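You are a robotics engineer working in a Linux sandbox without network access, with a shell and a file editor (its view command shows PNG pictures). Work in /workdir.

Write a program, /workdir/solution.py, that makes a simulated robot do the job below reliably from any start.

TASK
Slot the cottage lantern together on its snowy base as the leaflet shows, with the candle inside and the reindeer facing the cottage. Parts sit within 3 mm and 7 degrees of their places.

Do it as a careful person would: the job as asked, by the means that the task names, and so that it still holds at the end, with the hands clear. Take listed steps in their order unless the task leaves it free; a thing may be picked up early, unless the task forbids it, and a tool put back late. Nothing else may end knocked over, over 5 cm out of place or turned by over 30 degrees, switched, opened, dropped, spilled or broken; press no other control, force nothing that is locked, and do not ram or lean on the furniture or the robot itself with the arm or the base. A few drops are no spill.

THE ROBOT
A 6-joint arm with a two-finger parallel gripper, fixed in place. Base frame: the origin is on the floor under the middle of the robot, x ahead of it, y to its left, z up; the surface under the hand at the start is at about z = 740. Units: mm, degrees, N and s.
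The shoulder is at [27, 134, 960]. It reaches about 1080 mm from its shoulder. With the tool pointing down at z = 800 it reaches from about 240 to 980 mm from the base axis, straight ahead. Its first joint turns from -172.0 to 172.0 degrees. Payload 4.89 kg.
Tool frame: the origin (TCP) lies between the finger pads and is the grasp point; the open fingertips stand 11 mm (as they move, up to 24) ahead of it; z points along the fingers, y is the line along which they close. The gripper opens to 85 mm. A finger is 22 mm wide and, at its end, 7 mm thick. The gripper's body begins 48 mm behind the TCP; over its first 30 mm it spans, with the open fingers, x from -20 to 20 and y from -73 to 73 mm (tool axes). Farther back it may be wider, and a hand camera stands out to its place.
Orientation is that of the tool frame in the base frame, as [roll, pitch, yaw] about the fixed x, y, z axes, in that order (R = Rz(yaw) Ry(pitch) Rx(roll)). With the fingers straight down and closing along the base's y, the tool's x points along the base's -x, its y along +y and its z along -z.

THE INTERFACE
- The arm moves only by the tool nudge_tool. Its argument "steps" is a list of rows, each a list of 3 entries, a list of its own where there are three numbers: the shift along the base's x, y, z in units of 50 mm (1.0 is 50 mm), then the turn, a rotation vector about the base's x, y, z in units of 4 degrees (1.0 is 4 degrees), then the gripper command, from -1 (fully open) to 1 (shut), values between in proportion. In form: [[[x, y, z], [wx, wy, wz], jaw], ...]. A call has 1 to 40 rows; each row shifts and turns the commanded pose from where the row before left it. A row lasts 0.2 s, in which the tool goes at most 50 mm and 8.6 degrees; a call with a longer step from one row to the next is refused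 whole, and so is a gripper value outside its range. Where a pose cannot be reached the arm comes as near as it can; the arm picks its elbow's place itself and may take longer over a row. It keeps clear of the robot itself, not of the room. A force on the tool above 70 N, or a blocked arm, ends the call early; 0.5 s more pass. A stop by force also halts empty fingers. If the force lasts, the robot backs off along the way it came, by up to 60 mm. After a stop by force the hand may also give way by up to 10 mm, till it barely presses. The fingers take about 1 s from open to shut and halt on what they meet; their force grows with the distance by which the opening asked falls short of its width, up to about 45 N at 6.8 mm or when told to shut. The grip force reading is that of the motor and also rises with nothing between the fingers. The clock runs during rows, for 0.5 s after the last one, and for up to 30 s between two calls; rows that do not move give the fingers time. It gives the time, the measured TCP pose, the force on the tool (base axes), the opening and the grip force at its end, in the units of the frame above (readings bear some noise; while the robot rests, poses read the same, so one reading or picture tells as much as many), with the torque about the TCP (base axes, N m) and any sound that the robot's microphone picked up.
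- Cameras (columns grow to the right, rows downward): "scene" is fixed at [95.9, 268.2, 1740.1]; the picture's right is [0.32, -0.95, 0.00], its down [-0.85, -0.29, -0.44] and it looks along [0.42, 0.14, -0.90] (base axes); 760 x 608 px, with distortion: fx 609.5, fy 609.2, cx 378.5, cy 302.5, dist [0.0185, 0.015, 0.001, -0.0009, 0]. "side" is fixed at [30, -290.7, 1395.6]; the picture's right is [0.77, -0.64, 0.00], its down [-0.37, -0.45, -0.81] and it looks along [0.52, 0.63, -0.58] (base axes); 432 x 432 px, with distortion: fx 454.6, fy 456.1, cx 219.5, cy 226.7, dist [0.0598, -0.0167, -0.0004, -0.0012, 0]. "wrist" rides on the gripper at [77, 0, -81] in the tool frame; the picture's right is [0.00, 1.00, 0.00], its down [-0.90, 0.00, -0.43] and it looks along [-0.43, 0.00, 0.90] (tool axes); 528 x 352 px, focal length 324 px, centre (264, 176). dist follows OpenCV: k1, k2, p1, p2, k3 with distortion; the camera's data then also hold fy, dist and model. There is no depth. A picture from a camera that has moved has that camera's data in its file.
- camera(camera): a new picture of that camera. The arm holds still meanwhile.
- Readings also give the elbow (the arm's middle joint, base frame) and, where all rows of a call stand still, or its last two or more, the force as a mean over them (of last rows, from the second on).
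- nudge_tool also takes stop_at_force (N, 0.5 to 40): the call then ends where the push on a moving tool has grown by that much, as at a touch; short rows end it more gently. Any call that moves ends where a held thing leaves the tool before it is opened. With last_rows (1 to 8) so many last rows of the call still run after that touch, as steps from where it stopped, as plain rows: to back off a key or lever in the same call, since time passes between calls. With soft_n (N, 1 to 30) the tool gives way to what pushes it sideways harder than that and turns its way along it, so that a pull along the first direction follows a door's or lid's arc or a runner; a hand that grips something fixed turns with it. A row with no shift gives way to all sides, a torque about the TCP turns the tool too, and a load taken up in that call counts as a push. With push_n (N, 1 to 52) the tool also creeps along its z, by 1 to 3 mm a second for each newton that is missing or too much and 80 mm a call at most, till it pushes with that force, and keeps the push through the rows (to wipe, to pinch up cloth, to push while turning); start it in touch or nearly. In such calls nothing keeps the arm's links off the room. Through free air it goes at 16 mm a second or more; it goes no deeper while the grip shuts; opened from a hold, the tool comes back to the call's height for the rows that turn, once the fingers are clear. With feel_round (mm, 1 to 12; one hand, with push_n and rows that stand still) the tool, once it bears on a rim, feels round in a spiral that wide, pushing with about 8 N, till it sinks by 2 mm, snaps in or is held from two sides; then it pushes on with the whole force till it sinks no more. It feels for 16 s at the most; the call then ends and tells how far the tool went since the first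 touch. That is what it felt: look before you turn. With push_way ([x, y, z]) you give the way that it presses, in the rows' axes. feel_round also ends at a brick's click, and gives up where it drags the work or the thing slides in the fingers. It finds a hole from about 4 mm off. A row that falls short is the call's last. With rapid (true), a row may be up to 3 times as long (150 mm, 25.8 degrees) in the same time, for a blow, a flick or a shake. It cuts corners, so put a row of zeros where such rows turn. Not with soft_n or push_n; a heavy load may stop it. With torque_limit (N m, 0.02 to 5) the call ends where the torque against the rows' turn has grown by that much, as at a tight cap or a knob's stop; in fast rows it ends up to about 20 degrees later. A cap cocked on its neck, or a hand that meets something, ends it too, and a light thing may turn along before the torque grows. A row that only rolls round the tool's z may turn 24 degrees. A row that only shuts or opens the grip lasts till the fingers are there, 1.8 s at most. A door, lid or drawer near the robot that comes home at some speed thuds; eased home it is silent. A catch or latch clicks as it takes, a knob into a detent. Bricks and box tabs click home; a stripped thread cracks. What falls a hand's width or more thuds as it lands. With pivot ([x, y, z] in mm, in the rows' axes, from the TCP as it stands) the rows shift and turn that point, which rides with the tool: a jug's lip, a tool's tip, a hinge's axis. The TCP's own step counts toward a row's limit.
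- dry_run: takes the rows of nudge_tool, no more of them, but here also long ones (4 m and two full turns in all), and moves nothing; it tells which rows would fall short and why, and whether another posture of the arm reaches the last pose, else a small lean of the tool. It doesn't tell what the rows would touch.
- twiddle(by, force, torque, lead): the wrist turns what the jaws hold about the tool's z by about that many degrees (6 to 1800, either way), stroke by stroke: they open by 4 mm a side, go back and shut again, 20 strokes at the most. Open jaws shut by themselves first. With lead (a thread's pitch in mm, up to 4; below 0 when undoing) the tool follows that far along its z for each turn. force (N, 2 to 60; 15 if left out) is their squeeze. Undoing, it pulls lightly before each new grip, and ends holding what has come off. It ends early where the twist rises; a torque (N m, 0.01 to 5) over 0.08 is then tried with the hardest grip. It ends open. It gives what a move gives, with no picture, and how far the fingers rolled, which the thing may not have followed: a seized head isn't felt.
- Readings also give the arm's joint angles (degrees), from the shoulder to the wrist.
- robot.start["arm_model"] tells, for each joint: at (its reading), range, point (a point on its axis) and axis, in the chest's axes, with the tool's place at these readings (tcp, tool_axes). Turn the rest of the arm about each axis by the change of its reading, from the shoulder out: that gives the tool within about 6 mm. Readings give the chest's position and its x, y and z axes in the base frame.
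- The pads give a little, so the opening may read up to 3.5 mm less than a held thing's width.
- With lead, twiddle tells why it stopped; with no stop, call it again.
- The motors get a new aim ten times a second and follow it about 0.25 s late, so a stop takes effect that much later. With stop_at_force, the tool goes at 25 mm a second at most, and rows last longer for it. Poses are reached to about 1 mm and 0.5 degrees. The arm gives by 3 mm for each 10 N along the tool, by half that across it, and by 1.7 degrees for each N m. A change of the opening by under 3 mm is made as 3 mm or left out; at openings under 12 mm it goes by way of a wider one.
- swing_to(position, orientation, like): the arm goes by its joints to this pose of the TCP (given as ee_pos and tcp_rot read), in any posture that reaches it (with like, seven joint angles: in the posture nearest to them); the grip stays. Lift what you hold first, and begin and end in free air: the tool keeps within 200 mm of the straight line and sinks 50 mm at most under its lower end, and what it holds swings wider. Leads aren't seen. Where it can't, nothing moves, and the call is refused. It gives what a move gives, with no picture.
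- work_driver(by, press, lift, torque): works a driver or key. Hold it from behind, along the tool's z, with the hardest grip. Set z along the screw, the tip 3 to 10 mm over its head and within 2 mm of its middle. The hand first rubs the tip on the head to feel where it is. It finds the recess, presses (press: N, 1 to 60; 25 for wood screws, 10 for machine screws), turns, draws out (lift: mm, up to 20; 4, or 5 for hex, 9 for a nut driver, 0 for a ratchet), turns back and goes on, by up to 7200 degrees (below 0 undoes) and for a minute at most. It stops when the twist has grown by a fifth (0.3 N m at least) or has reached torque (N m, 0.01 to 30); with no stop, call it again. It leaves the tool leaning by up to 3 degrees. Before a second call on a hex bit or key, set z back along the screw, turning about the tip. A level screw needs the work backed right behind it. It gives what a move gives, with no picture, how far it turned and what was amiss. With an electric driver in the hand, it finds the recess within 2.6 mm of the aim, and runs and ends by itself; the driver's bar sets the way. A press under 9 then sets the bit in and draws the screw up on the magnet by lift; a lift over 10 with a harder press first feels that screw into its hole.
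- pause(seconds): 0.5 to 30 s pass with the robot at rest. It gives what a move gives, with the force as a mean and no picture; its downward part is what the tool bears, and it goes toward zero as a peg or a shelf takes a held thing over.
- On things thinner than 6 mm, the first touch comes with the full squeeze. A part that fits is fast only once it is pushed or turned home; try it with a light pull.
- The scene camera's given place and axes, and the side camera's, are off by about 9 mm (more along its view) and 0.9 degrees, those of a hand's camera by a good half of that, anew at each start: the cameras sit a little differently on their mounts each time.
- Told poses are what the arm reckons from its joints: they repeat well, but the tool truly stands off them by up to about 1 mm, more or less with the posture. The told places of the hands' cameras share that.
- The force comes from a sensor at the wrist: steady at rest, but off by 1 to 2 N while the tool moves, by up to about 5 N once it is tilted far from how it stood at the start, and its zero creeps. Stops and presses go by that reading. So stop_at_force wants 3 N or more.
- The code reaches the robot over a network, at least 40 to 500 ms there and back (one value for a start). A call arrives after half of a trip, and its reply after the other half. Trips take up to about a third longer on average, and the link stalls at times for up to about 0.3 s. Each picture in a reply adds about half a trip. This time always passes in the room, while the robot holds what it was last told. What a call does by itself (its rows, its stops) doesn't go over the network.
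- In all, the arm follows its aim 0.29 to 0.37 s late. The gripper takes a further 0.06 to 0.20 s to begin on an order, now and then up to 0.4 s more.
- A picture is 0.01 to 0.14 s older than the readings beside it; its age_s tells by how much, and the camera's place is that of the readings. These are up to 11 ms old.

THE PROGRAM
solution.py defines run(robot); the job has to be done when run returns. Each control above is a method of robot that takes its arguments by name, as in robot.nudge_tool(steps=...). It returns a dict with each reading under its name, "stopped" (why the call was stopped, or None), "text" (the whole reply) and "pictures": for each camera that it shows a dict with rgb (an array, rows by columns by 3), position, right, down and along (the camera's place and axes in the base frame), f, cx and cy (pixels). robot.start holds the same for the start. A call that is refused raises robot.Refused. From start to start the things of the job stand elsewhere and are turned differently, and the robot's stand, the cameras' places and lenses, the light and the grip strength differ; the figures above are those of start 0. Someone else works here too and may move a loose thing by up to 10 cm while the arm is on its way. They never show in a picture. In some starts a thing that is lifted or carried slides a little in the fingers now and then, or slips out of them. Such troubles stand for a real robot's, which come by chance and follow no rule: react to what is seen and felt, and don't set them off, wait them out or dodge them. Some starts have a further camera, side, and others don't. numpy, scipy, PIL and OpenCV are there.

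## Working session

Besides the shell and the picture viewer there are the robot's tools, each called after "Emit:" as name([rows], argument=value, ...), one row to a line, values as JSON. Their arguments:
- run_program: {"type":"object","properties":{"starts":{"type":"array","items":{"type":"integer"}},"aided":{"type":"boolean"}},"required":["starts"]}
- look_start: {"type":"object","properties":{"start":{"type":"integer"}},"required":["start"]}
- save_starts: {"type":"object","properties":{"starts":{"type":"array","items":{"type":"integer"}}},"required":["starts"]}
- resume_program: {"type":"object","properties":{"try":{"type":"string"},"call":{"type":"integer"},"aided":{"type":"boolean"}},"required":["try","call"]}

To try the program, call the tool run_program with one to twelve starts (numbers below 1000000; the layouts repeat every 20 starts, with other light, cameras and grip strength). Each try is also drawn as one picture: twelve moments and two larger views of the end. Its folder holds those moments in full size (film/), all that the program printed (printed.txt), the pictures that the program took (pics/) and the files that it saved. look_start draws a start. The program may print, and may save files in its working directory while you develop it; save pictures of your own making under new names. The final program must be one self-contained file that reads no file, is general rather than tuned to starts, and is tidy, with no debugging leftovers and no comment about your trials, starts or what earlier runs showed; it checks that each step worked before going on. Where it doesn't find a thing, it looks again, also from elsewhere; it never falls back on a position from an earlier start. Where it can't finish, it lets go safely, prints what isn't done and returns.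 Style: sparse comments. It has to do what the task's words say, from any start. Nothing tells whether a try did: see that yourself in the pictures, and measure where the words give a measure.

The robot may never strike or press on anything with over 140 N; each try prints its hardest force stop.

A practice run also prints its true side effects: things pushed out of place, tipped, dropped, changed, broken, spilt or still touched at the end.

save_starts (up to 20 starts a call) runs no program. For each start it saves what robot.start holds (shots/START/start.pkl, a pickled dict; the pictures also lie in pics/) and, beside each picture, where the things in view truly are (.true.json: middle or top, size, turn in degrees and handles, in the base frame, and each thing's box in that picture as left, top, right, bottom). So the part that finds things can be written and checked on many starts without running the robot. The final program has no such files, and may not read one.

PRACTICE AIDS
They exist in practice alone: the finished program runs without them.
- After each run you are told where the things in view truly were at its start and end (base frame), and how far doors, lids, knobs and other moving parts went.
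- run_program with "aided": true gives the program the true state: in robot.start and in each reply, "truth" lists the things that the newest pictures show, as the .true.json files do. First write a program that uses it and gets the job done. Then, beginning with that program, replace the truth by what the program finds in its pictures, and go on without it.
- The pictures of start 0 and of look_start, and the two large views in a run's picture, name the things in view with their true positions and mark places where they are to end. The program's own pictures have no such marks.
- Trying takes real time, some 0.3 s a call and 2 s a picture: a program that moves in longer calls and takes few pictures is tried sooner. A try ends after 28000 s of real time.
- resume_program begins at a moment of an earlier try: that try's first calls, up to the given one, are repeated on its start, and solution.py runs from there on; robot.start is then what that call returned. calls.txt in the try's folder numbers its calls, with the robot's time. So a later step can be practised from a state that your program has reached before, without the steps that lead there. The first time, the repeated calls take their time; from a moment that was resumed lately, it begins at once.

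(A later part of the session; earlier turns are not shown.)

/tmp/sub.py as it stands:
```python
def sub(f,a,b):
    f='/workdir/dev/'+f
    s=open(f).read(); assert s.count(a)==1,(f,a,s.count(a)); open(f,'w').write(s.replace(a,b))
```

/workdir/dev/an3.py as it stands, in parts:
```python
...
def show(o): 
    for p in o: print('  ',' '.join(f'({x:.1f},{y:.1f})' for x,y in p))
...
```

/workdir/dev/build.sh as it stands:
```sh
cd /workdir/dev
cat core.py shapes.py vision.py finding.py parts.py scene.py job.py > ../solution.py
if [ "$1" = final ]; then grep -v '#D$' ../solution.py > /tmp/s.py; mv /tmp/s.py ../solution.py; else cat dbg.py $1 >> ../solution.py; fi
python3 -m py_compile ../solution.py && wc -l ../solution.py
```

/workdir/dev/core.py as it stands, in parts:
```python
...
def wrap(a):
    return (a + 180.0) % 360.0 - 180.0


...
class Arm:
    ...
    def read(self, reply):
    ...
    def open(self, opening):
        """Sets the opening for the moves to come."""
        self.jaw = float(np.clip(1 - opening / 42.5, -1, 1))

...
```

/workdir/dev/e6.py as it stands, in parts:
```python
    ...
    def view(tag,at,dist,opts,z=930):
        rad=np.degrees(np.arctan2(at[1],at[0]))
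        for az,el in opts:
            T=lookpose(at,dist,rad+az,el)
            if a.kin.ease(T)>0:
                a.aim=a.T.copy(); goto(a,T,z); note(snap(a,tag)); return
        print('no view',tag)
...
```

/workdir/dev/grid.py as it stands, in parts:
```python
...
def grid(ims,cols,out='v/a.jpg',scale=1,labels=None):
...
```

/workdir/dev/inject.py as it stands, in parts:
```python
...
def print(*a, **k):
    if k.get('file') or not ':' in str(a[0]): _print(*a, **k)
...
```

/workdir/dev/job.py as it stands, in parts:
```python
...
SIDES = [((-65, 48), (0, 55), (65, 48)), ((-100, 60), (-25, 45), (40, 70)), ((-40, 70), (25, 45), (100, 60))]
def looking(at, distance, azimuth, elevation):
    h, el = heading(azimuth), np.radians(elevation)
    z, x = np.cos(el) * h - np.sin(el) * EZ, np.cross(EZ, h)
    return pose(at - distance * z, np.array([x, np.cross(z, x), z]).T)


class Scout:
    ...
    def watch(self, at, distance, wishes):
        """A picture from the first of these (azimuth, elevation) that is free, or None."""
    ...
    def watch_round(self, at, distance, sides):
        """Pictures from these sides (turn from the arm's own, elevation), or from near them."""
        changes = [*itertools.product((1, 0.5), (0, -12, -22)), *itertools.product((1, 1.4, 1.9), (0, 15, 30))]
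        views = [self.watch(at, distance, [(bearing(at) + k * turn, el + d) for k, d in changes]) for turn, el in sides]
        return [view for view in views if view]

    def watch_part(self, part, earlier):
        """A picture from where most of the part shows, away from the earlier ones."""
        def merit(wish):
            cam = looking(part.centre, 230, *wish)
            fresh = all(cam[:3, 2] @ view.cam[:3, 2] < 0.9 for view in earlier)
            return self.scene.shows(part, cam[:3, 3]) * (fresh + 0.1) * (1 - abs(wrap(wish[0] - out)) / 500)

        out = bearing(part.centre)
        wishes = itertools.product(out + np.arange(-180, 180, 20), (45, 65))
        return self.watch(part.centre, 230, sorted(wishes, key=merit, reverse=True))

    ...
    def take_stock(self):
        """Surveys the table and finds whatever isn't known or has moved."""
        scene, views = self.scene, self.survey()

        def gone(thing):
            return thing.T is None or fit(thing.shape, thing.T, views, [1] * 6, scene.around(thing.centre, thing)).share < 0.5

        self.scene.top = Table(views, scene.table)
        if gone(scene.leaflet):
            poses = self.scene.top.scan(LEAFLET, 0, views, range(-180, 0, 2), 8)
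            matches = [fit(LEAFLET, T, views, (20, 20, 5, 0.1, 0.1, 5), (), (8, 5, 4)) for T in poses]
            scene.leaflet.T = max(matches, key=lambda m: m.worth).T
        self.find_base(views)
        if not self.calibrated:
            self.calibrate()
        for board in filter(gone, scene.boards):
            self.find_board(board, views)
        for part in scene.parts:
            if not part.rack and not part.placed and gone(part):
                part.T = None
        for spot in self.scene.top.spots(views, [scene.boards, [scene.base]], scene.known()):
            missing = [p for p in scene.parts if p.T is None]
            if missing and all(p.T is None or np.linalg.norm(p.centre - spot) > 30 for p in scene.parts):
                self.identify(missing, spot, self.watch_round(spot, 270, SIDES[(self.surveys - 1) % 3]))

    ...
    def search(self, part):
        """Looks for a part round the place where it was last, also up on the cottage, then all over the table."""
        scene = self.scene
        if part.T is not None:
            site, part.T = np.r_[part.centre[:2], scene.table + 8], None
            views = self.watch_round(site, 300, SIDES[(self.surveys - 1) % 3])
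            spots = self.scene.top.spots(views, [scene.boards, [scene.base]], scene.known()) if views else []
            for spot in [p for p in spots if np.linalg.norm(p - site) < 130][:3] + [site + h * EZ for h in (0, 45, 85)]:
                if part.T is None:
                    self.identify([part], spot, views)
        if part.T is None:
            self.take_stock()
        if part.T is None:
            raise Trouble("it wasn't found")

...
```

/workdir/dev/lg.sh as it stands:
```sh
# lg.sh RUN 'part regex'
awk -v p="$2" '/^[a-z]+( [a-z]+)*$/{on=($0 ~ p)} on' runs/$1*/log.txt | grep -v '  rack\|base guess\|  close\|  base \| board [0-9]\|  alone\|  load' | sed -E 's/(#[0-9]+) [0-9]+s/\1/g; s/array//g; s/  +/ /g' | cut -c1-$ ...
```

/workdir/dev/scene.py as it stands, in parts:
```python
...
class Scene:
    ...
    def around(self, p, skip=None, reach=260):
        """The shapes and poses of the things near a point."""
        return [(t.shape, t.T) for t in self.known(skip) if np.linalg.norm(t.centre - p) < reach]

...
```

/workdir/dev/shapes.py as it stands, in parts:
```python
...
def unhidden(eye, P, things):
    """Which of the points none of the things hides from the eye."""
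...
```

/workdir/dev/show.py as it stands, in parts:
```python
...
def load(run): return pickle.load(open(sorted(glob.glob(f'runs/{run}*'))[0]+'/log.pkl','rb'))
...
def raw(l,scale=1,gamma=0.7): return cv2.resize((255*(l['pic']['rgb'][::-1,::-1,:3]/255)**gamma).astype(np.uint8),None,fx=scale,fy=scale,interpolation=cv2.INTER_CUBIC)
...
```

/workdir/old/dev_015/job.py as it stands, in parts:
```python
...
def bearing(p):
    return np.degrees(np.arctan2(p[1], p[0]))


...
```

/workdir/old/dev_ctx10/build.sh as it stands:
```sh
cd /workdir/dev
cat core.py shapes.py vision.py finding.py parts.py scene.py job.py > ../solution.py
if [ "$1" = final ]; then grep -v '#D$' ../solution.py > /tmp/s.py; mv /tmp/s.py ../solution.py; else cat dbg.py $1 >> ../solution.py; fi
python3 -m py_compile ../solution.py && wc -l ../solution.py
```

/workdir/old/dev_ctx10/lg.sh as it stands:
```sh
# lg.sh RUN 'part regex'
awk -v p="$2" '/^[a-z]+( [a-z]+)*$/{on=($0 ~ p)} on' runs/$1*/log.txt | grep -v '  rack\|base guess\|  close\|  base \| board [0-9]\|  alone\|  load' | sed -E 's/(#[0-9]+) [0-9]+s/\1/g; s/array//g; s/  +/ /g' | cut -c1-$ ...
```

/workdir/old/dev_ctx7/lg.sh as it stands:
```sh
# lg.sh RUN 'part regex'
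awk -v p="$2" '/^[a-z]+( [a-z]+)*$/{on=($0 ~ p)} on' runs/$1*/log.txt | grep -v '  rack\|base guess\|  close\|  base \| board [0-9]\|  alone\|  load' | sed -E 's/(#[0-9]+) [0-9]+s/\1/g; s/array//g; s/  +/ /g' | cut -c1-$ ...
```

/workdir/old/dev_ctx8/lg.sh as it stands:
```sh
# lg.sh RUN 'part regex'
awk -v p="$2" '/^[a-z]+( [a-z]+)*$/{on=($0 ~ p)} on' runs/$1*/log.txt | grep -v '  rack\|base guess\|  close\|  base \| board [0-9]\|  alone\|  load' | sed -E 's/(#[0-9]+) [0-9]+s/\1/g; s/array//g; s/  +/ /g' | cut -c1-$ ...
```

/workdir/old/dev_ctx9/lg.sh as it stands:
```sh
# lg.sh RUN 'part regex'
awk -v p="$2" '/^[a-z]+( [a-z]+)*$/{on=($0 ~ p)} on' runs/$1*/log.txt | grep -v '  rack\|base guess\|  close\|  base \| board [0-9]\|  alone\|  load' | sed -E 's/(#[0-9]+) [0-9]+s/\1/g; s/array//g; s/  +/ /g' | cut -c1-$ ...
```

Emit:
run_program(starts=[96,97,98,99,100,101], aided=true)

```text
start 96: the program ran to its end; ended at 3050 s after 1409 calls; force stops 0; side effects: none; picture: runs/048_start96/film.png
truly, at the start (base frame, mm): snowy base middle [565.0, 216.0, 748.0], turned 67.0 degrees; battery candle middle [515.0, -179.0, 781.0], turned -67.0 degrees; door gable middle [677.0, 439.0, 796.0], turned -89.0 degrees; window gable middle [674.0, 569.0, 796.0], turned -89.0 degrees; side wall middle [622.0, 568.0, 772.0], turned -89.0 degrees; side wall middle [625.0, 438.0, 772.0], turned -89.0 degrees; dormer roof middle [491.0, 561.0, 766.0], turned -176.0 degrees; chimney roof middle [488.0, 446.0, 772.0], turned -5.0 degrees; tabbed fir half middle [671.0, 15.0, 787.0], turned -91.0 degrees; pointed fir half middle [670.0, -73.0, 789.0], turned -91.0 degrees; reindeer middle [668.0, -158.0, 783.0], turned -91.0 degrees; picket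 fence middle [600.0, -22.0, 764.0], turned -91.0 degrees; picket fence middle [599.0, -122.0, 764.0], turned -91.0 degrees; wall board middle [594.0, 502.0, 747.0], turned -89.0 degrees
truly, at the end (base frame, mm): snowy base middle [565.0, 216.0, 748.0], turned 68.0 degrees; battery candle middle [535.0, 193.0, 770.0], turned 92.0 degrees; door gable middle [565.0, 181.0, 797.0], turned -113.0 degrees; window gable middle [506.0, 205.0, 797.0], turned 67.0 degrees; side wall middle [551.0, 228.0, 785.0], turned 157.0 degrees; side wall middle [521.0, 158.0, 785.0], turned -23.0 degrees; dormer roof middle [520.0, 157.0, 832.0], turned 67.0 degrees; chimney roof middle [553.0, 232.0, 837.0], turned 67.0 degrees; tabbed fir half middle [565.0, 288.0, 788.0], turned 68.0 degrees; pointed fir half middle [564.0, 288.0, 802.0], turned -22.0 degrees; reindeer middle [623.0, 256.0, 784.0], turned 68.0 degrees; picket fence middle [590.0, 129.0, 765.0], turned -113.0 degrees; picket fence middle [618.0, 198.0, 765.0], turned 67.0 degrees; garden board middle [600.0, -72.0, 747.0], turned -91.0 degrees; cottage lantern leaflet middle [899.0, 177.0, 873.0], turned -82.0 degrees; wall board middle [593.0, 502.0, 747.0], turned -89.0 degrees
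placed 12 clock 3047

start 97: the program ran to its end; ended at 4034 s after 1657 calls; force stops 0; side effects: none; picture: runs/048_start97/film.png
truly, at the start (base frame, mm): snowy base middle [566.0, 342.0, 748.0], turned 178.0 degrees; battery candle middle [532.0, -70.0, 781.0], turned -120.0 degrees; door gable middle [671.0, 562.0, 796.0], turned -94.0 degrees; window gable middle [681.0, 691.0, 796.0], turned -94.0 degrees; side wall middle [629.0, 695.0, 772.0], turned -94.0 degrees; side wall middle [619.0, 566.0, 772.0], turned -94.0 degrees; dormer roof middle [473.0, 701.0, 762.0], turned 180.0 degrees; chimney roof middle [518.0, 564.0, 772.0], turned -144.0 degrees; tabbed fir half middle [674.0, 132.0, 787.0], turned -89.0 degrees; pointed fir half middle [675.0, 44.0, 789.0], turned -89.0 degrees; reindeer middle [677.0, -41.0, 783.0], turned -89.0 degrees; picket fence middle [604.0, 93.0, 764.0], turned -89.0 degrees; picket fence middle [606.0, -7.0, 764.0], turned -89.0 degrees; garden board middle [605.0, 43.0, 747.0], turned -89.0 degrees; cottage lantern leaflet middle [923.0, 390.0, 873.0], turned -103.0 degrees
truly, at the end (base frame, mm): snowy base middle [566.0, 342.0, 748.0], turned 178.0 degrees; battery candle middle [598.0, 323.0, 770.0], turned 115.0 degrees; door gable middle [599.0, 355.0, 797.0], turned 178.0 degrees; window gable middle [596.0, 291.0, 797.0], turned -2.0 degrees; side wall middle [560.0, 324.0, 785.0], turned -92.0 degrees; side wall middle [636.0, 322.0, 785.0], turned 88.0 degrees; dormer roof middle [636.0, 321.0, 832.0], turned 178.0 degrees; chimney roof middle [555.0, 324.0, 837.0], turned 178.0 degrees; tabbed fir half middle [498.0, 317.0, 788.0], turned 178.0 degrees; pointed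 fir half middle [499.0, 317.0, 802.0], turned 88.0 degrees; reindeer middle [509.0, 383.0, 784.0], turned 178.0 degrees; picket fence middle [639.0, 395.0, 765.0], turned 178.0 degrees; picket fence middle [566.0, 398.0, 772.0], turned 178.0 degrees; garden board middle [605.0, 43.0, 747.0], turned -89.0 degrees; cottage lantern leaflet middle [923.0, 390.0, 873.0], turned -103.0 degrees; wall board middle [597.0, 633.0, 747.0], turned -94.0 degrees
FAILED right fence
placed 11 clock 4031

start 98: the program ran to its end; ended at 2093 s after 945 calls; force stops 0; side effects: none; picture: runs/048_start98/film.png
truly, at the start (base frame, mm): snowy base middle [549.0, 261.0, 748.0], turned -152.0 degrees; battery candle middle [705.0, -114.0, 758.0], turned -89.0 degrees; door gable middle [624.0, 508.0, 796.0], turned -93.0 degrees; window gable middle [631.0, 638.0, 796.0], turned -93.0 degrees; side wall middle [579.0, 641.0, 772.0], turned -93.0 degrees; side wall middle [572.0, 511.0, 772.0], turned -93.0 degrees; dormer roof middle [490.0, 659.0, 766.0], turned -112.0 degrees; chimney roof middle [447.0, 517.0, 772.0], turned -34.0 degrees; tabbed fir half middle [622.0, 74.0, 787.0], turned -93.0 degrees; pointed fir half middle [618.0, -14.0, 789.0], turned -93.0 degrees; reindeer middle [614.0, -99.0, 783.0], turned -93.0 degrees; picket fence middle [550.0, 39.0, 764.0], turned -93.0 degrees; picket fence middle [546.0, -61.0, 764.0], turned -93.0 degrees; wall board middle [546.0, 577.0, 747.0], turned -93.0 degrees
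truly, at the end (base frame, mm): snowy base middle [549.0, 261.0, 748.0], turned -153.0 degrees; battery candle middle [586.0, 259.0, 770.0], turned 161.0 degrees; door gable middle [572.0, 288.0, 797.0], turned -152.0 degrees; window gable middle [601.0, 231.0, 797.0], turned 27.0 degrees; side wall middle [553.0, 242.0, 785.0], turned -63.0 degrees; side wall middle [620.0, 277.0, 785.0], turned 117.0 degrees; dormer roof middle [621.0, 277.0, 832.0], turned -153.0 degrees; chimney roof middle [548.0, 240.0, 837.0], turned -153.0 degrees; tabbed fir half middle [503.0, 205.0, 788.0], turned -153.0 degrees; pointed fir half middle [502.0, 204.0, 802.0], turned -63.0 degrees; reindeer middle [479.0, 267.0, 784.0], turned -153.0 degrees; picket fence middle [586.0, 342.0, 765.0], turned 27.0 degrees; picket fence middle [520.0, 308.0, 765.0], turned -153.0 degrees; garden board middle [548.0, -11.0, 747.0], turned -93.0 degrees; cottage lantern leaflet middle [868.0, 260.0, 873.0], turned -71.0 degrees; wall board middle [544.0, 577.0, 747.0], turned -93.0 degrees
placed 12 clock 2091

start 99: the program ran to its end; ended at 2045 s after 846 calls; force stops 0; side effects: none; picture: runs/048_start99/film.png
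truly, at the start (base frame, mm): snowy base middle [567.0, 298.0, 748.0], turned -2.0 degrees; battery candle middle [407.0, -39.0, 766.0], turned -146.0 degrees; door gable middle [626.0, 506.0, 796.0], turned -87.0 degrees; window gable middle [620.0, 635.0, 796.0], turned -87.0 degrees; side wall middle [568.0, 633.0, 772.0], turned -87.0 degrees; side wall middle [575.0, 503.0, 772.0], turned -87.0 degrees; dormer roof middle [498.0, 622.0, 766.0], turned 170.0 degrees; chimney roof middle [395.0, 494.0, 766.0], turned 93.0 degrees; tabbed fir half middle [651.0, 72.0, 787.0], turned -95.0 degrees; pointed fir half middle [643.0, -15.0, 789.0], turned -95.0 degrees; reindeer middle [635.0, -100.0, 783.0], turned -95.0 degrees; picket fence middle [577.0, 41.0, 764.0], turned -95.0 degrees; picket fence middle [569.0, -59.0, 764.0], turned -95.0 degrees; garden board middle [573.0, -9.0, 747.0], turned -95.0 degrees
truly, at the end (base frame, mm): snowy base middle [567.0, 299.0, 748.0], turned -2.0 degrees; battery candle middle [536.0, 319.0, 770.0], turned -167.0 degrees; door gable middle [535.0, 286.0, 797.0], turned -2.0 degrees; window gable middle [537.0, 350.0, 797.0], turned -2.0 degrees; side wall middle [574.0, 316.0, 786.0], turned 88.0 degrees; side wall middle [498.0, 319.0, 786.0], turned 88.0 degrees; dormer roof middle [498.0, 320.0, 832.0], turned -2.0 degrees; chimney roof middle [579.0, 316.0, 837.0], turned -2.0 degrees; tabbed fir half middle [636.0, 324.0, 788.0], turned -2.0 degrees; pointed fir half middle [636.0, 324.0, 802.0], turned 86.0 degrees; reindeer middle [625.0, 258.0, 784.0], turned -2.0 degrees; picket fence middle [495.0, 245.0, 765.0], turned 178.0 degrees; picket fence middle [569.0, 243.0, 765.0], turned 178.0 degrees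; cottage lantern leaflet middle [877.0, 221.0, 873.0], turned -87.0 degrees; garden board middle [572.0, -9.0, 747.0], turned -95.0 degrees; wall board middle [541.0, 566.0, 747.0], turned -87.0 degrees
placed 12 clock 2042

start 100: the program ran to its end; ended at 1844 s after 840 calls; force stops 0; side effects: none; picture: runs/048_start100/film.png
truly, at the start (base frame, mm): snowy base middle [521.0, 375.0, 748.0], turned -8.0 degrees; battery candle middle [424.0, -18.0, 781.0], turned -146.0 degrees; door gable middle [565.0, 549.0, 796.0], turned -97.0 degrees; window gable middle [580.0, 678.0, 796.0], turned -97.0 degrees; side wall middle [529.0, 684.0, 772.0], turned -97.0 degrees; side wall middle [513.0, 555.0, 772.0], turned -97.0 degrees; dormer roof middle [424.0, 715.0, 766.0], turned -86.0 degrees; chimney roof middle [400.0, 578.0, 772.0], turned 158.0 degrees; tabbed fir half middle [594.0, 120.0, 787.0], turned -96.0 degrees; pointed fir half middle [585.0, 33.0, 789.0], turned -96.0 degrees; reindeer middle [576.0, -52.0, 783.0], turned -96.0 degrees; picket fence middle [520.0, 90.0, 764.0], turned -96.0 degrees; picket fence middle [510.0, -10.0, 764.0], turned -96.0 degrees
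truly, at the end (base frame, mm): snowy base middle [522.0, 375.0, 748.0], turned -8.0 degrees; battery candle middle [492.0, 397.0, 770.0], turned 146.0 degrees; door gable middle [488.0, 365.0, 797.0], turned -8.0 degrees; window gable middle [497.0, 429.0, 797.0], turned -7.0 degrees; side wall middle [530.0, 392.0, 785.0], turned 82.0 degrees; side wall middle [455.0, 402.0, 785.0], turned 82.0 degrees; dormer roof middle [454.0, 402.0, 832.0], turned -8.0 degrees; chimney roof middle [534.0, 391.0, 837.0], turned -8.0 degrees; tabbed fir half middle [592.0, 394.0, 788.0], turned -8.0 degrees; pointed fir half middle [593.0, 394.0, 802.0], turned -98.0 degrees; reindeer middle [575.0, 329.0, 784.0], turned -8.0 degrees; picket fence middle [445.0, 329.0, 765.0], turned 172.0 degrees; picket fence middle [518.0, 319.0, 765.0], turned 172.0 degrees; cottage lantern leaflet middle [791.0, 323.0, 873.0], turned -85.0 degrees; garden board middle [515.0, 40.0, 747.0], turned -96.0 degrees; wall board middle [492.0, 623.0, 747.0], turned -97.0 degrees
placed 12 clock 1841

start 101: the program ran to its end; ended at 3696 s after 1417 calls; force stops 0; side effects: none; picture: runs/048_start101/film.png
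truly, at the start (base frame, mm): snowy base middle [539.0, 193.0, 748.0], turned -152.0 degrees; battery candle middle [764.0, -146.0, 758.0], turned -89.0 degrees; door gable middle [682.0, 435.0, 796.0], turned -90.0 degrees; window gable middle [682.0, 565.0, 796.0], turned -90.0 degrees; side wall middle [630.0, 565.0, 772.0], turned -90.0 degrees; side wall middle [630.0, 435.0, 772.0], turned -90.0 degrees; dormer roof middle [548.0, 567.0, 766.0], turned -90.0 degrees; chimney roof middle [445.0, 425.0, 766.0], turned 118.0 degrees; tabbed fir half middle [670.0, 18.0, 787.0], turned -90.0 degrees; pointed fir half middle [670.0, -70.0, 789.0], turned -90.0 degrees; reindeer middle [670.0, -155.0, 783.0], turned -90.0 degrees; picket fence middle [600.0, -20.0, 764.0], turned -90.0 degrees; picket fence middle [600.0, -120.0, 764.0], turned -90.0 degrees; garden board middle [600.0, -70.0, 747.0], turned -90.0 degrees; cottage lantern leaflet middle [884.0, 233.0, 873.0], turned -99.0 degrees
truly, at the end (base frame, mm): snowy base middle [540.0, 193.0, 748.0], turned -152.0 degrees; battery candle middle [577.0, 192.0, 770.0], turned 50.0 degrees; door gable middle [562.0, 221.0, 797.0], turned 28.0 degrees; window gable middle [592.0, 164.0, 797.0], turned -152.0 degrees; side wall middle [543.0, 175.0, 785.0], turned -62.0 degrees; side wall middle [610.0, 210.0, 785.0], turned -63.0 degrees; dormer roof middle [611.0, 211.0, 832.0], turned -152.0 degrees; chimney roof middle [539.0, 173.0, 837.0], turned -152.0 degrees; tabbed fir half middle [216.0, 23.0, 48.0], turned 87.0 degrees; pointed fir half middle [670.0, -70.0, 789.0], turned -90.0 degrees; reindeer middle [470.0, 199.0, 784.0], turned -152.0 degrees; picket fence middle [576.0, 275.0, 765.0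], turned 28.0 degrees; picket fence middle [510.0, 241.0, 765.0], turned 27.0 degrees; garden board middle [600.0, -70.0, 747.0], turned -90.0 degrees; cottage lantern leaflet middle [884.0, 233.0, 873.0], turned -99.0 degrees; wall board middle [601.0, 500.0, 747.0], turned -90.0 degrees
FAILED tabbed fir half
placed 10 clock 3692
```

```bash
cd /workdir; grep -c INJECT runs/048_start*/log.txt; grep -c nudge runs/048_start*/log.txt; bash dev/lg.sh 048_start97 'right fence' 150 | head -70
```

```text
runs/048_start100/log.txt:5
runs/048_start101/log.txt:5
runs/048_start96/log.txt:7
runs/048_start97/log.txt:5
runs/048_start98/log.txt:7
runs/048_start99/log.txt:5
runs/048_start100/log.txt:0
runs/048_start101/log.txt:0
runs/048_start96/log.txt:3
runs/048_start97/log.txt:0
runs/048_start98/log.txt:3
runs/048_start99/log.txt:1
right fence
#223 sight 0.88 282 [ 0.3 -0.3 0.1 -0.4 -0. 0. ]
 near [ 0.1 0.4 -0.1 0.9 0.1 -0.1] tilt 15 grip 47 False [ 0. 2.5 27.3]
 grip 46.8 force [ 0. -0.8 3.9] err [-0.1 0.3 -0.8 -0.2 0.1 -0.2]
 out [-0.3 0. -0.1 0. 0.5 -0. ] [-0. 0. 16.] [ 0. -0.8 3.9]
TROUBLE right fence it slipped out of the fingers
#225 #226 #227 spot [618. 90. 748.1] right fence 0.86/771
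 found right fence [623.3 90.6 757.1 63. 78.1 78.2] 90 ('err', ([ 0.3, -0.5, 0.1]), 90)
#228 sight 0.91 257 [-0.2 0.4 -0.2 0. -0. -0.5]
#229 sight 0.92 525 [ 0. -0.3 0.2 0.2 -0.1 0.1]
 final dormer roof 0.85 691 [ 0.2 -0.4 0.6]
 final chimney roof 0.9 916 [-0.2 0.4 0.1]
 final tabbed fir half 0.82 558 [-0.6 0.4 0.1]
 final pointed fir half 0.83 559 [0.6 0.6 0.4]
 final reindeer 0.8 756 [-0.3 0.1 -0.1]
 final left fence 0.9 204 [0. 0.1 0. ]
 near [ 0.1 0.2 -0.1 -0.3 0.2 0.3] tilt 40 grip 47 True [ 0. 22.4 25.8]
 pinch False [ 1.6 -1.3 1.3] [-1. 0.4 -1.6] [ 0. 0. -2.2]
 grip 46.8 force [ 2. -1.5 1.6] err [ 0.1 -0.7 1.3 -0. 0.2 0.3]
 out [ 0. -0. -0. 0. -0. -0.] [-0. 0. 16.] [ 2. -1.5 1.6]
TROUBLE right fence it slipped out of the fingers
#235 #236 #237 spot [585. 387. 748.1] right fence 0.00/0
 spot [565. 398.1 748.1] right fence 0.00/0
 spot [565. 398.1 793.1] right fence 0.57/99
 spot [565. 398.1 833.1] right fence 0.35/336
#246 #247 #248 spot [576. 396. 748.1] right fence 0.00/0
#249 #250 #251 spot [663. 192. 748.1] right fence 0.00/0
#252 #253 #254 spot [564. 189. 748.1] right fence 0.00/0
TROUBLE right fence it wasn't found
#263 #264 #265 spot [576. 393. 748.1] right fence 0.00/0
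#266 #267 #268 spot [654. 540. 748.1] right fence 0.39/571
#269 #270 #271 spot [567. 189. 748.1] right fence 0.42/553
#280 #281 #282 spot [579. 393. 748.1] right fence 0.50/311
#283 #284 #285 spot [651. 555. 748.1] right fence 0.40/498
#286 #287 #288 spot [690. 657. 748.1] right fence 0.00/0
#289 #290 #291 spot [657. 192. 748.1] right fence 0.00/0
#292 #293 #294 spot [582. 189. 748.1] right fence 0.00/0
TROUBLE right fence it wasn't found
#303 #304 #305 spot [576. 396. 748.1] right fence 0.00/0
#306 #307 #308 spot [543. 735. 748.1] right fence 0.36/455
#309 #310 #311 spot [666. 192. 748.1] right fence 0.32/522
#312 #313 #314 spot [561. 189. 748.1] right fence 0.00/0
TROUBLE right fence it wasn't found
#323 #324 #325 spot [576. 393. 748.1] right fence 0.00/0
#326 #327 #328 spot [651. 540. 748.1] right fence 0.40/480
#329 #330 #331 spot [567. 189. 748.1] right fence 0.35/620
#332 #333 #334 spot [663. 192. 748.1] right fence 0.00/0
TROUBLE right fence it wasn't found
#343 #344 #345 spot [579. 393. 748.1] right fence 0.53/339
#346 #347 #348 spot [648. 543. 748.1] right fence 0.39/461
#349 #350 #351 spot [687. 669. 748.1] right fence 0.31/481
#352 #353 #354 spot [654. 192. 748.1] right fence 0.00/0
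#355 #356 #357 spot [579. 189. 748.1] right fence 0.00/0
#366 #367 #368 spot [579. 393. 748.1] right fence 0.00/0
#369 #370 #371 spot [546. 735. 748.1] right fence 0.38/448
#372 #373 #374 spot [666. 192. 748.1] right fence 0.00/0
#375 #376 #377 spot [564. 189. 748.1] right fence 0.00/0
TROUBLE right fence it wasn't found
#386 #387 #388 spot [576. 396. 748.1] right fence 0.00/0
#389 #390 #391 spot [651. 540. 748.1] right fence 0.40/486
#392 #393 #394 spot [570. 189. 748.1] right fence 0.40/592
#395 #396 #397 spot [663. 192. 748.1] right fence 0.35/576
TROUBLE right fence it wasn't found
FAILED right fence
 final dormer roof 0.86 695 [ 0.2 -0.3 0.4]
 final chimney roof 0.9 913 [-0. 0.6 0.1]
 final tabbed fir half 0.82 548 [-0.5 0.4 0. ]
 final pointed fir half 0.82 559 [0.6 0.6 0.4]
 final reindeer 0.8 753 [-0.4 0.2 -0.2]
 final left fence 0.88 204 [0.4 0.2 0.1]
```

```bash
cd /workdir; bash dev/lg.sh 048_start101 'tabbed fir half' 150 | head -70
```

```text
tabbed fir half
#73 sight 0.78 303 [-0.4 -0.8 0.1 -0.1 -0.1 -0.2]
 near [-0. 0.3 -0.1 0.3 0. 0.1] tilt 0 grip 4 False [ 0. 0. 42.4]
 grip 4.0 force [-0.4 0.3 1.3] err [-0.1 -0.2 -0.4 0.1 -0.3 0. ]
 out [ 0. 0.1 0. 0.1 -0. -0. ] [ 0. 0. 16.] [-0.4 0.3 1.3]
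INJECT tabbed fir half 14 17
TROUBLE tabbed fir half it slipped out of the fingers
#75 #76 #77 spot [510. 75. 748.] tabbed fir half 0.44/612
 spot [450. 231. 748.] tabbed fir half 0.25/589
 spot [493.8 136.8 748. ] tabbed fir half 0.00/0
 spot [493.8 136.8 793. ] tabbed fir half 0.33/604
 spot [493.8 136.8 833. ] tabbed fir half 0.00/0
#86 #87 #88 spot [561. 249. 748.] tabbed fir half 0.00/0
#89 #90 #91 spot [510. 75. 748.] tabbed fir half 0.39/670
#92 #93 #94 spot [639. 78. 748.] tabbed fir half 0.38/717
#95 #96 #97 spot [576. 78. 748.] tabbed fir half 0.39/694
#98 #99 #100 spot [630. 417. 748.] tabbed fir half 0.00/0
TROUBLE tabbed fir half it wasn't found
#109 #110 #111 spot [600. 75. 748.] tabbed fir half 0.55/521
#112 #113 #114 spot [660. 75. 748.] tabbed fir half 0.47/557
#115 #116 #117 spot [567. 285. 748.] tabbed fir half 0.00/0
TROUBLE tabbed fir half it wasn't found
#126 #127 #128 spot [567. 261. 748.] tabbed fir half 0.00/0
#129 #130 #131 spot [570. 75. 748.] tabbed fir half 0.38/682
#132 #133 #134 spot [666. 417. 748.] tabbed fir half 0.00/0
#143 #144 #145 spot [561. 249. 748.] tabbed fir half 0.00/0
#146 #147 #148 spot [516. 75. 748.] tabbed fir half 0.39/701
#149 #150 #151 spot [633. 555. 748.] tabbed fir half 0.00/0
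#152 #153 #154 spot [630. 435. 748.] tabbed fir half 0.32/761
TROUBLE tabbed fir half it wasn't found
#163 #164 #165 spot [660. 75. 748.] tabbed fir half 0.50/609
#166 #167 #168 spot [567. 285. 748.] tabbed fir half 0.27/588
TROUBLE tabbed fir half it wasn't found
#177 #178 #179 spot [570. 261. 748.] tabbed fir half 0.00/0
#180 #181 #182 spot [561. 75. 748.] tabbed fir half 0.00/0
#183 #184 #185 spot [666. 420. 748.] tabbed fir half 0.00/0
TROUBLE tabbed fir half it wasn't found
#194 #195 #196 spot [561. 249. 748.] tabbed fir half 0.00/0
#197 #198 #199 spot [642. 75. 748.] tabbed fir half 0.37/713
#200 #201 #202 spot [516. 75. 748.] tabbed fir half 0.44/719
#203 #204 #205 spot [633. 555. 748.] tabbed fir half 0.00/0
#206 #207 #208 spot [630. 420. 748.] tabbed fir half 0.33/832
#217 #218 #219 spot [657. 75. 748.] tabbed fir half 0.52/523
#220 #221 #222 spot [585. 75. 748.] tabbed fir half 0.56/515
#223 #224 #225 spot [564. 285. 748.] tabbed fir half 0.37/604
TROUBLE tabbed fir half it wasn't found
#234 #235 #236 spot [570. 264. 748.] tabbed fir half 0.00/0
#237 #238 #239 spot [573. 75. 748.] tabbed fir half 0.00/0
#240 #241 #242 spot [669. 423. 748.] tabbed fir half 0.00/0
TROUBLE tabbed fir half it wasn't found
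FAILED tabbed fir half
```

```bash
cd /workdir; cat > /tmp/a2.py <<'E'
exec(open('/workdir/dev/show.py').read())
L=load('048_start97')
for i in (233,234,235,236): print(i,L[i]['tag'],L[i]['load'],[(t['centre'],t.get('tilt'),t.get('yaw')) for t in L[i]['truth'] or [] if 'fence' in t['name']])
grid([raw(L[i],1.5) for i in (234,235,236,237)],2,labels=['234','235','236','237'])
E
python3 /tmp/a2.py; cat dev/grid.py
```

```text
233 pick None [([639.0, 395.0, 765.0], 0, 178.0), ([632.0, 93.0, 757.0], 90, -78.0)]
234 check_on right fence [([639.0, 395.0, 765.0], 0, 178.0), ([564.0, 398.0, 901.0], 1, 177.0)]
235 search None [([639.0, 395.0, 765.0], 0, 178.0), ([566.0, 398.0, 772.0], 20, 178.0)]
236 search None [([639.0, 395.0, 765.0], 0, 178.0), ([566.0, 398.0, 772.0], 20, 178.0)]
import pickle,sys,numpy as np,cv2
def grid(ims,cols,out='v/a.jpg',scale=1,labels=None):
    ims=[cv2.resize(np.ascontiguousarray(i),None,fx=scale,fy=scale,interpolation=cv2.INTER_CUBIC if scale>1 else cv2.INTER_AREA) for i in ims]
    H=max(i.shape[0] for i in ims);W=max(i.shape[1] for i in ims)
    rows=(len(ims)+cols-1)//cols
    g=np.zeros((rows*H,cols*W,3),np.uint8)
    for k,i in enumerate(ims):
        if labels is not None: cv2.putText(i,str(labels[k]),(3,14),0,0.5,(255,255,0),1)
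        g[k//cols*H:k//cols*H+i.shape[0],k%cols*W:k%cols*W+i.shape[1]]=i
    cv2.imwrite(out,g[:,:,::-1],[1,92])
if __name__=='__main__':
    L=pickle.load(open(sys.argv[1]+'/log.pkl','rb'))
    idx=eval(sys.argv[2])
    grid([L[i]['pic']['rgb'][::-1,::-1] for i in idx],3,labels=[f"{i} {L[i]['tag']}" for i in idx])
```

View /workdir/v/a.jpg

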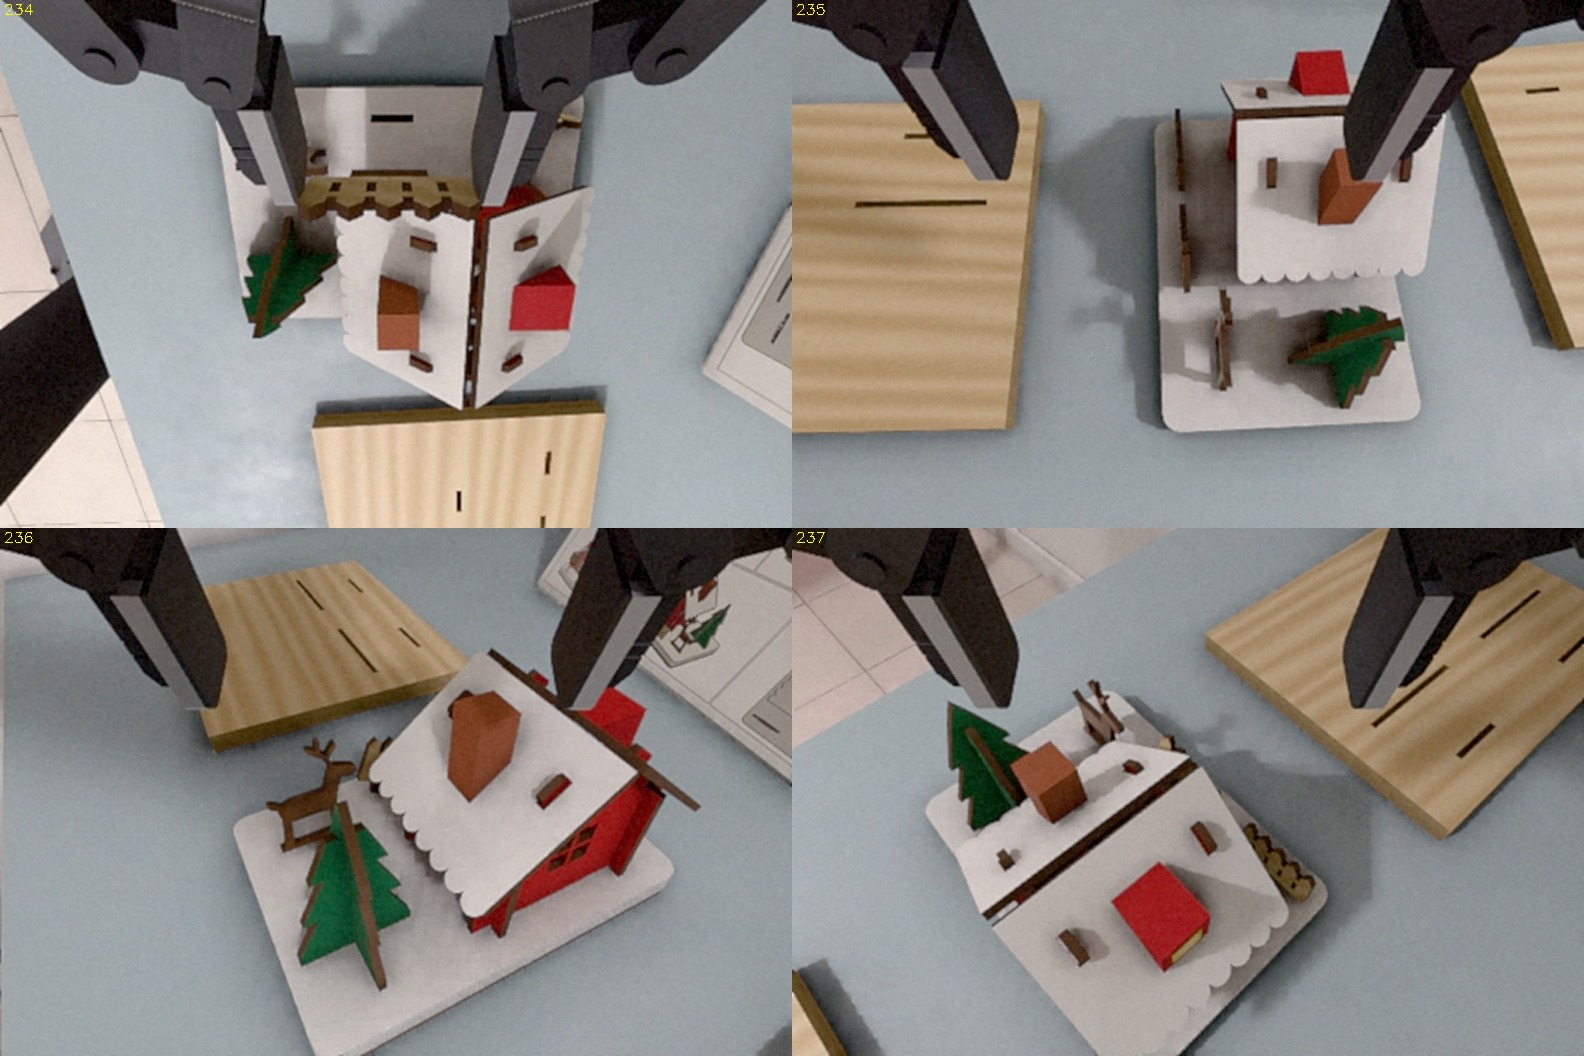

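```bash
cd /workdir; python3 - <<'E'
exec(open('/tmp/sub.py').read())
sub('job.py','''    def watch_part(self, part, earlier):
''','''    def watch_spot(self, spot, distance):
        """Pictures from three sides, each moved round as far as it takes to see past what stands before the spot."""
        def merit(side, wish):
            cam = looking(spot, distance, *wish)
            fresh = all(cam[:3, 2] @ view.cam[:3, 2] < 0.9 for view in views)
            return fresh + min(unhidden(cam[:3, 3], P, others).mean(), 0.8) - np.abs(wrap(wish - side)) @ [0.002, 0.005]

        P, others, views = spot + [(x, y, 22) for x in (-15, 0, 15) for y in (-15, 0, 15)], self.scene.around(spot), []
        for side in np.add(SIDES[(self.surveys - 1) % 3], (bearing(spot), 0)):
            wishes = side + list(itertools.product(range(-180, 180, 15), (0, -10, 15)))
            views += filter(None, [self.watch(spot, distance, sorted(wishes, key=lambda wish: -merit(side, wish)))])
        return views

    def watch_part(self, part, earlier):
''')
sub('job.py','self.watch_round(spot, 270, SIDES[(self.surveys - 1) % 3])','self.watch_spot(spot, 270)')
sub('job.py','self.watch_round(site, 300, SIDES[(self.surveys - 1) % 3])','self.watch_spot(site, 300)')
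E
python3 dev/resume.py 048_start97 235 'right fence' "ST['things']['right fence'] = pose((565, 398, 770)).tolist(); PATIENCE = 3"; bash dev/build.sh x5.py
```

```text
call ['1096', '2603.4', 's', 'camera']
1815 ../solution.py
```

Emit:
resume_program(try="048_start97", call=1096, aided=true)

```text
start 97: the program ran to its end; ended at 3255 s after 256 calls; force stops 0; side effects: none; picture: runs/049_start97/film.png
truly, at the start (base frame, mm): snowy base middle [566.0, 342.0, 748.0], turned 178.0 degrees; battery candle middle [532.0, -70.0, 781.0], turned -120.0 degrees; door gable middle [671.0, 562.0, 796.0], turned -94.0 degrees; window gable middle [681.0, 691.0, 796.0], turned -94.0 degrees; side wall middle [629.0, 695.0, 772.0], turned -94.0 degrees; side wall middle [619.0, 566.0, 772.0], turned -94.0 degrees; dormer roof middle [473.0, 701.0, 762.0], turned 180.0 degrees; chimney roof middle [518.0, 564.0, 772.0], turned -144.0 degrees; tabbed fir half middle [674.0, 132.0, 787.0], turned -89.0 degrees; pointed fir half middle [675.0, 44.0, 789.0], turned -89.0 degrees; reindeer middle [677.0, -41.0, 783.0], turned -89.0 degrees; picket fence middle [604.0, 93.0, 764.0], turned -89.0 degrees; picket fence middle [606.0, -7.0, 764.0], turned -89.0 degrees; garden board middle [605.0, 43.0, 747.0], turned -89.0 degrees; cottage lantern leaflet middle [923.0, 390.0, 873.0], turned -103.0 degrees
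truly, at the end (base frame, mm): snowy base middle [566.0, 342.0, 748.0], turned 178.0 degrees; battery candle middle [598.0, 323.0, 770.0], turned 115.0 degrees; door gable middle [599.0, 355.0, 797.0], turned 178.0 degrees; window gable middle [596.0, 291.0, 797.0], turned -2.0 degrees; side wall middle [560.0, 324.0, 785.0], turned -92.0 degrees; side wall middle [636.0, 322.0, 785.0], turned 88.0 degrees; dormer roof middle [636.0, 321.0, 832.0], turned 178.0 degrees; chimney roof middle [555.0, 324.0, 837.0], turned 178.0 degrees; tabbed fir half middle [498.0, 317.0, 788.0], turned 178.0 degrees; pointed fir half middle [499.0, 317.0, 802.0], turned 88.0 degrees; reindeer middle [509.0, 383.0, 784.0], turned 178.0 degrees; picket fence middle [639.0, 395.0, 765.0], turned 178.0 degrees; picket fence middle [566.0, 398.0, 772.0], turned 178.0 degrees; garden board middle [605.0, 43.0, 747.0], turned -89.0 degrees
right fence: it wasn't found
right fence: it wasn't found
right fence: it wasn't found
Stopped: the right fence isn't in its place. Not in place: right fence.
placed 11 clock 3236
```

```bash
cd /workdir; cat runs/049_start97/log.txt | cut -c1-170 | head -60
```

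```text
#0 2609s #1 2613s #2 2616s #3 2620s #4 2625s #5 2628s #6 2632s 
right fence
#7 2640s   base 0.84 194 [ 0.3 -0.1  0.1  0.  -0.  -0.1]
  sight 0.49 273 [-1.3  5.2 -0.2 -0.6  0.1  5.6]
#8 2646s   base 0.85 288 [ 0.  0.  0.  0. -0. -0.]
  sight 0.38 476 [-0.8  2.1  0.3  2.  -0.2  0.4]
#9 2653s #10 2657s #11 2665s   spot [582.  390.  748.1] right fence 0.53/440
  spot [565.  398.  748.1] right fence 0.57/504
  spot [565.  398.  793.1] right fence 0.43/184
  spot [565.  398.  833.1] right fence 0.40/198
#12 2702s #13 2706s #14 2709s #15 2713s #16 2718s #17 2721s #18 2725s base guess [566.7 342.4 756.2  -0.   -0.2 177.6] 6.4
#19 2735s   close 0.89 183
#20 2742s #21 2748s #22 2753s   spot [576.  396.  748.1] right fence 0.45/448
#23 2777s #24 2782s #25 2786s   spot [654.  546.  748.1] right fence 0.40/505
#26 2810s #27 2815s #28 2819s   spot [567.  189.  748.1] right fence 0.00/0
#29 2845s #30 2851s #31 2855s   spot [663.  192.  748.1] right fence 0.33/572
TROUBLE right fence it wasn't found
#32 2875s #33 2879s #34 2882s #35 2886s #36 2892s #37 2896s #38 2900s base guess [567.1 341.6 756.2   0.   -0.1 177.4] 5.8
#39 2910s   close 0.87 186
#40 2915s #41 2922s #42 2930s   spot [582.  393.  748.1] right fence 0.56/456
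#43 2953s #44 2958s #45 2962s   spot [645.  546.  748.1] right fence 0.36/506
#46 2987s #47 2991s #48 2995s   spot [693.  672.  748.1] right fence 0.36/512
#49 3019s #50 3025s #51 3029s   spot [663.  192.  748.1] right fence 0.00/0
#52 3052s #53 3057s #54 3062s   spot [576.  189.  748.1] right fence 0.45/484
TROUBLE right fence it wasn't found
#55 3086s #56 3090s #57 3094s #58 3097s #59 3101s #60 3106s #61 3109s base guess [566.9 342.5 756.2   0.   -0.1 177.6] 6.5
#62 3119s   close 0.88 185
#63 3124s #64 3128s #65 3136s   spot [576.  393.  748.1] right fence 0.50/517
#66 3160s #67 3165s #68 3169s   spot [546.  738.  748.1] right fence 0.39/474
#69 3192s #70 3197s #71 3202s   spot [666.  192.  748.1] right fence 0.00/0
#72 3227s #73 3231s #74 3236s   spot [558.  189.  748.1] right fence 0.00/0
TROUBLE right fence it wasn't found
```

```bash
cd /workdir; cat > /tmp/a2.py <<'E'
exec(open('/workdir/dev/show.py').read())
L=load('049_start97')
I=(7,9,10,11,20,21)
grid([raw(L[i],1) for i in I],3,labels=[str(i) for i in I])
E
python3 /tmp/a2.py; sed -n '/^class Match/,/^class Table/p' dev/vision.py dev/finding.py | head -150; sed -n '/^def tumbled/,/half = int/p' dev/finding.py; sed -n '/^def unexplained/,/^def /p' dev/finding.py
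```

```text
class Match:
    def __init__(self, T, share=0.0, count=0):
        self.T, self.share, self.count = T, share, count
        self.worth = (share - 0.5) * np.sqrt(count)


def fit(shape, T, views, sigma, others=(), reaches=(3, 2, 1.5, 1.5), prior=None):
    """Draws a pose onto the edges in the pictures. sigma: how far (mm, degrees) it may leave the prior."""
    prior, stiff = T if prior is None else prior, 1 / np.array(sigma, float) ** 2
    for reach in reaches:
        pairs = []
        for view in views:
            P, n = view.edges(shape, T, others)
            if len(P):
                pairs.append((view, P, n) + view.nearest_edge(view.project(apply(T, P)), n, reach))
        if not pairs:
            return Match(T)
        for _ in range(3):
            H, b, near = np.diag(stiff), -stiff * offset_of(inv(prior) @ T), []
            for view, P, n, q, found in pairs:
                r = ((q - view.project(apply(T, P))) * n).sum(1)
                J, w = view.slopes(T, P, n)[0], found / (1 + (3 * r / reach) ** 2)
                H, b = H + J.T @ (J * w[:, None]), b + J.T @ (w * r)
                near.append(found & (np.abs(r) < 0.6 * reach))
            T = T @ twist(np.linalg.solve(H, b))
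    near = np.concatenate(near)
    return Match(T, near.mean(), len(near))


def hunt(shape, T, view, spans, others=(), keep=3):
    """The best poses on a grid round T; spans (mm, degrees) are in the shape's own axes."""
    P, n = view.edges(shape, T, others)
    if len(P) < 8:
        return [T]
    pick = np.unique(np.linspace(0, len(P) - 1, 250).astype(int))
    P, n = P[pick], n[pick]
    pixels = np.sqrt((view.slopes(T, P, n)[0] ** 2).mean(0)) * np.array(spans, float)
    blur = 1.0
    while np.prod(2 * np.ceil(pixels / blur / 1.2) + 1) > 12000:
        blur *= 1.5
    axes = [np.linspace(-s, s, 2 * int(k) + 1) for s, k in zip(spans, np.ceil(pixels / blur / 1.2))]
    shifts, turns = (np.stack(np.meshgrid(*a, indexing="ij"), -1).reshape(-1, 3) for a in (axes[:3], axes[3:]))
    wanted = np.c_[n[:, 0] ** 2 - n[:, 1] ** 2, 2 * n[:, 0] * n[:, 1]]
    scores = np.array([(sample(view.field(blur), view.project(apply(T, P @ rot(w).T + shifts[:, None]))) * wanted).sum(2).mean(1)
                       for w in turns]).reshape([len(a) for a in axes[3:] + axes[:3]])
    peaks = np.flatnonzero(scores == ndimage.maximum_filter(scores, 3, mode="nearest"))
    peaks = peaks[np.argsort(-scores.ravel()[peaks])[:keep]]
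    return [T @ pose(shifts[i % len(shifts)], rot(turns[i // len(shifts)])) for i in peaks]


def locate(shape, T, views, spans, sigma, others=()):
    """A search on a grid in the last picture and along the first one's line of sight, then a fit in all of them."""
    ray = unit(apply(T, shape.middle) - views[0].cam[:3, 3])
    starts = hunt(shape, T, views[-1], spans, others) + [shifted(T, d * ray) for d in range(-10, 11, 2) if views[1:] or not d]
    return max((fit(shape, S, views, sigma, others, prior=T) for S in starts), key=lambda m: m.share)


def follow(shape, T, views, spans, sigma, others):
    """A fit where the thing was last, unless it plainly fits better nearby."""
    near, far = fit(shape, T, views, sigma, others), locate(shape, T, views, spans, sigma, others)
    return far if far.share > near.share + 0.1 else near


def calibrate(matches, views, mount):
    """Finds how the camera sits on its mount, from pictures of the base. Gives the base's pose."""
    own = [inv(v.cam) @ fit(BASE, m.T, [v], [50] * 6).T for v, m in zip(views, matches)]
    corners = np.c_[box(0, 0, 150, 100), np.zeros(4)]
    level = pose(matches[0].T[:3, 3], rot(EZ * yaw_of(matches[0].T)))

    def base_at(x):
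        return level @ pose(x[6:9], rot(EZ * x[9]))

    def misfit(x):
        base = apply(base_at(x), corners)
        seen = [apply(v.told @ twist(x[:6]) @ o, corners) - base for v, o in zip(views, own)]
        return np.r_[np.ravel(seen) / 0.2, x[:6] / [5, 5, 5, 0.5, 0.5, 0.5]]

    x = optimize.least_squares(misfit, np.zeros(10), loss="soft_l1").x
    mount[:] = twist(x[:6])
    return base_at(x)


# ---------------------------------------------------------------- finding

CELL = 3.0
GRID = np.dstack(np.meshgrid(np.arange(150, 1200, CELL), np.arange(-600, 1050, CELL), indexing="ij"))


def laid_flat(view, image, z):
    """A picture as a map of the plane at this height."""
    return sample(np.float32(image), view.project(np.dstack([GRID, np.full(GRID.shape[:2], z)])))


def mean_map(views, images, masks, z):
    """The mean of the pictures where their masks hold; 0 where none does."""
    weights = [laid_flat(v, m, z) > 0.99 for v, m in zip(views, masks)]
    return np.float32(sum(laid_flat(v, i, z) * w for v, i, w in zip(views, images, weights)) / np.maximum(sum(weights), 1))


def peaks(scores, size, keep):
    found = np.flatnonzero(scores == cv2.dilate(scores, np.ones((size, size))))
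    return [(scores.flat[i], GRID.reshape(-1, 2)[i]) for i in found[np.argsort(-scores.flat[found])[:keep]]]


def tones(view):
    """Two measures of hue, and the brightness, all as logarithms."""
    r, g, b = np.log(cv2.GaussianBlur(view.rgb, (0, 0), 1.0) + 12).transpose(2, 0, 1)
    return np.dstack([r - b, 2 * g - r - b, g])


class Table:
def tumbled(shape, spot, view, others, keep):
    """Likely poses of a part that rests near the spot in any attitude, from the edges in one picture."""
    eye, mid = view.cam[:3, 3], spot + 18 * EZ
    way, distance = unit(mid - eye), np.linalg.norm(mid - eye)
    axes = rot(swing_of(way, view.cam[:3, 2])) @ view.cam[:3, :3]
    cell, reach = 2.0, 20
    half = int(1.5 * shape.radius / cell) + reach + 2
def unexplained(view, things):
    """The pixels that show neither the hand nor an edge of these things."""
    free = np.float32(~view.covered([], 2))
    for shape, T in things:
        P, n = view.edges(shape, T, things)
        half = 0.6 * shape.solids[0].spacing * view.f / np.linalg.norm(apply(T, P) - view.cam[:3, 3], axis=1, keepdims=True)
        uv, along = view.project(apply(T, P)), half * n[:, ::-1] * [1, -1]
        cv2.polylines(free, list(np.int32(np.round(np.stack([uv - along, uv + along], 1)))), False, 0, 3)
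    return free


def tumbled(shape, spot, view, others, keep):
```

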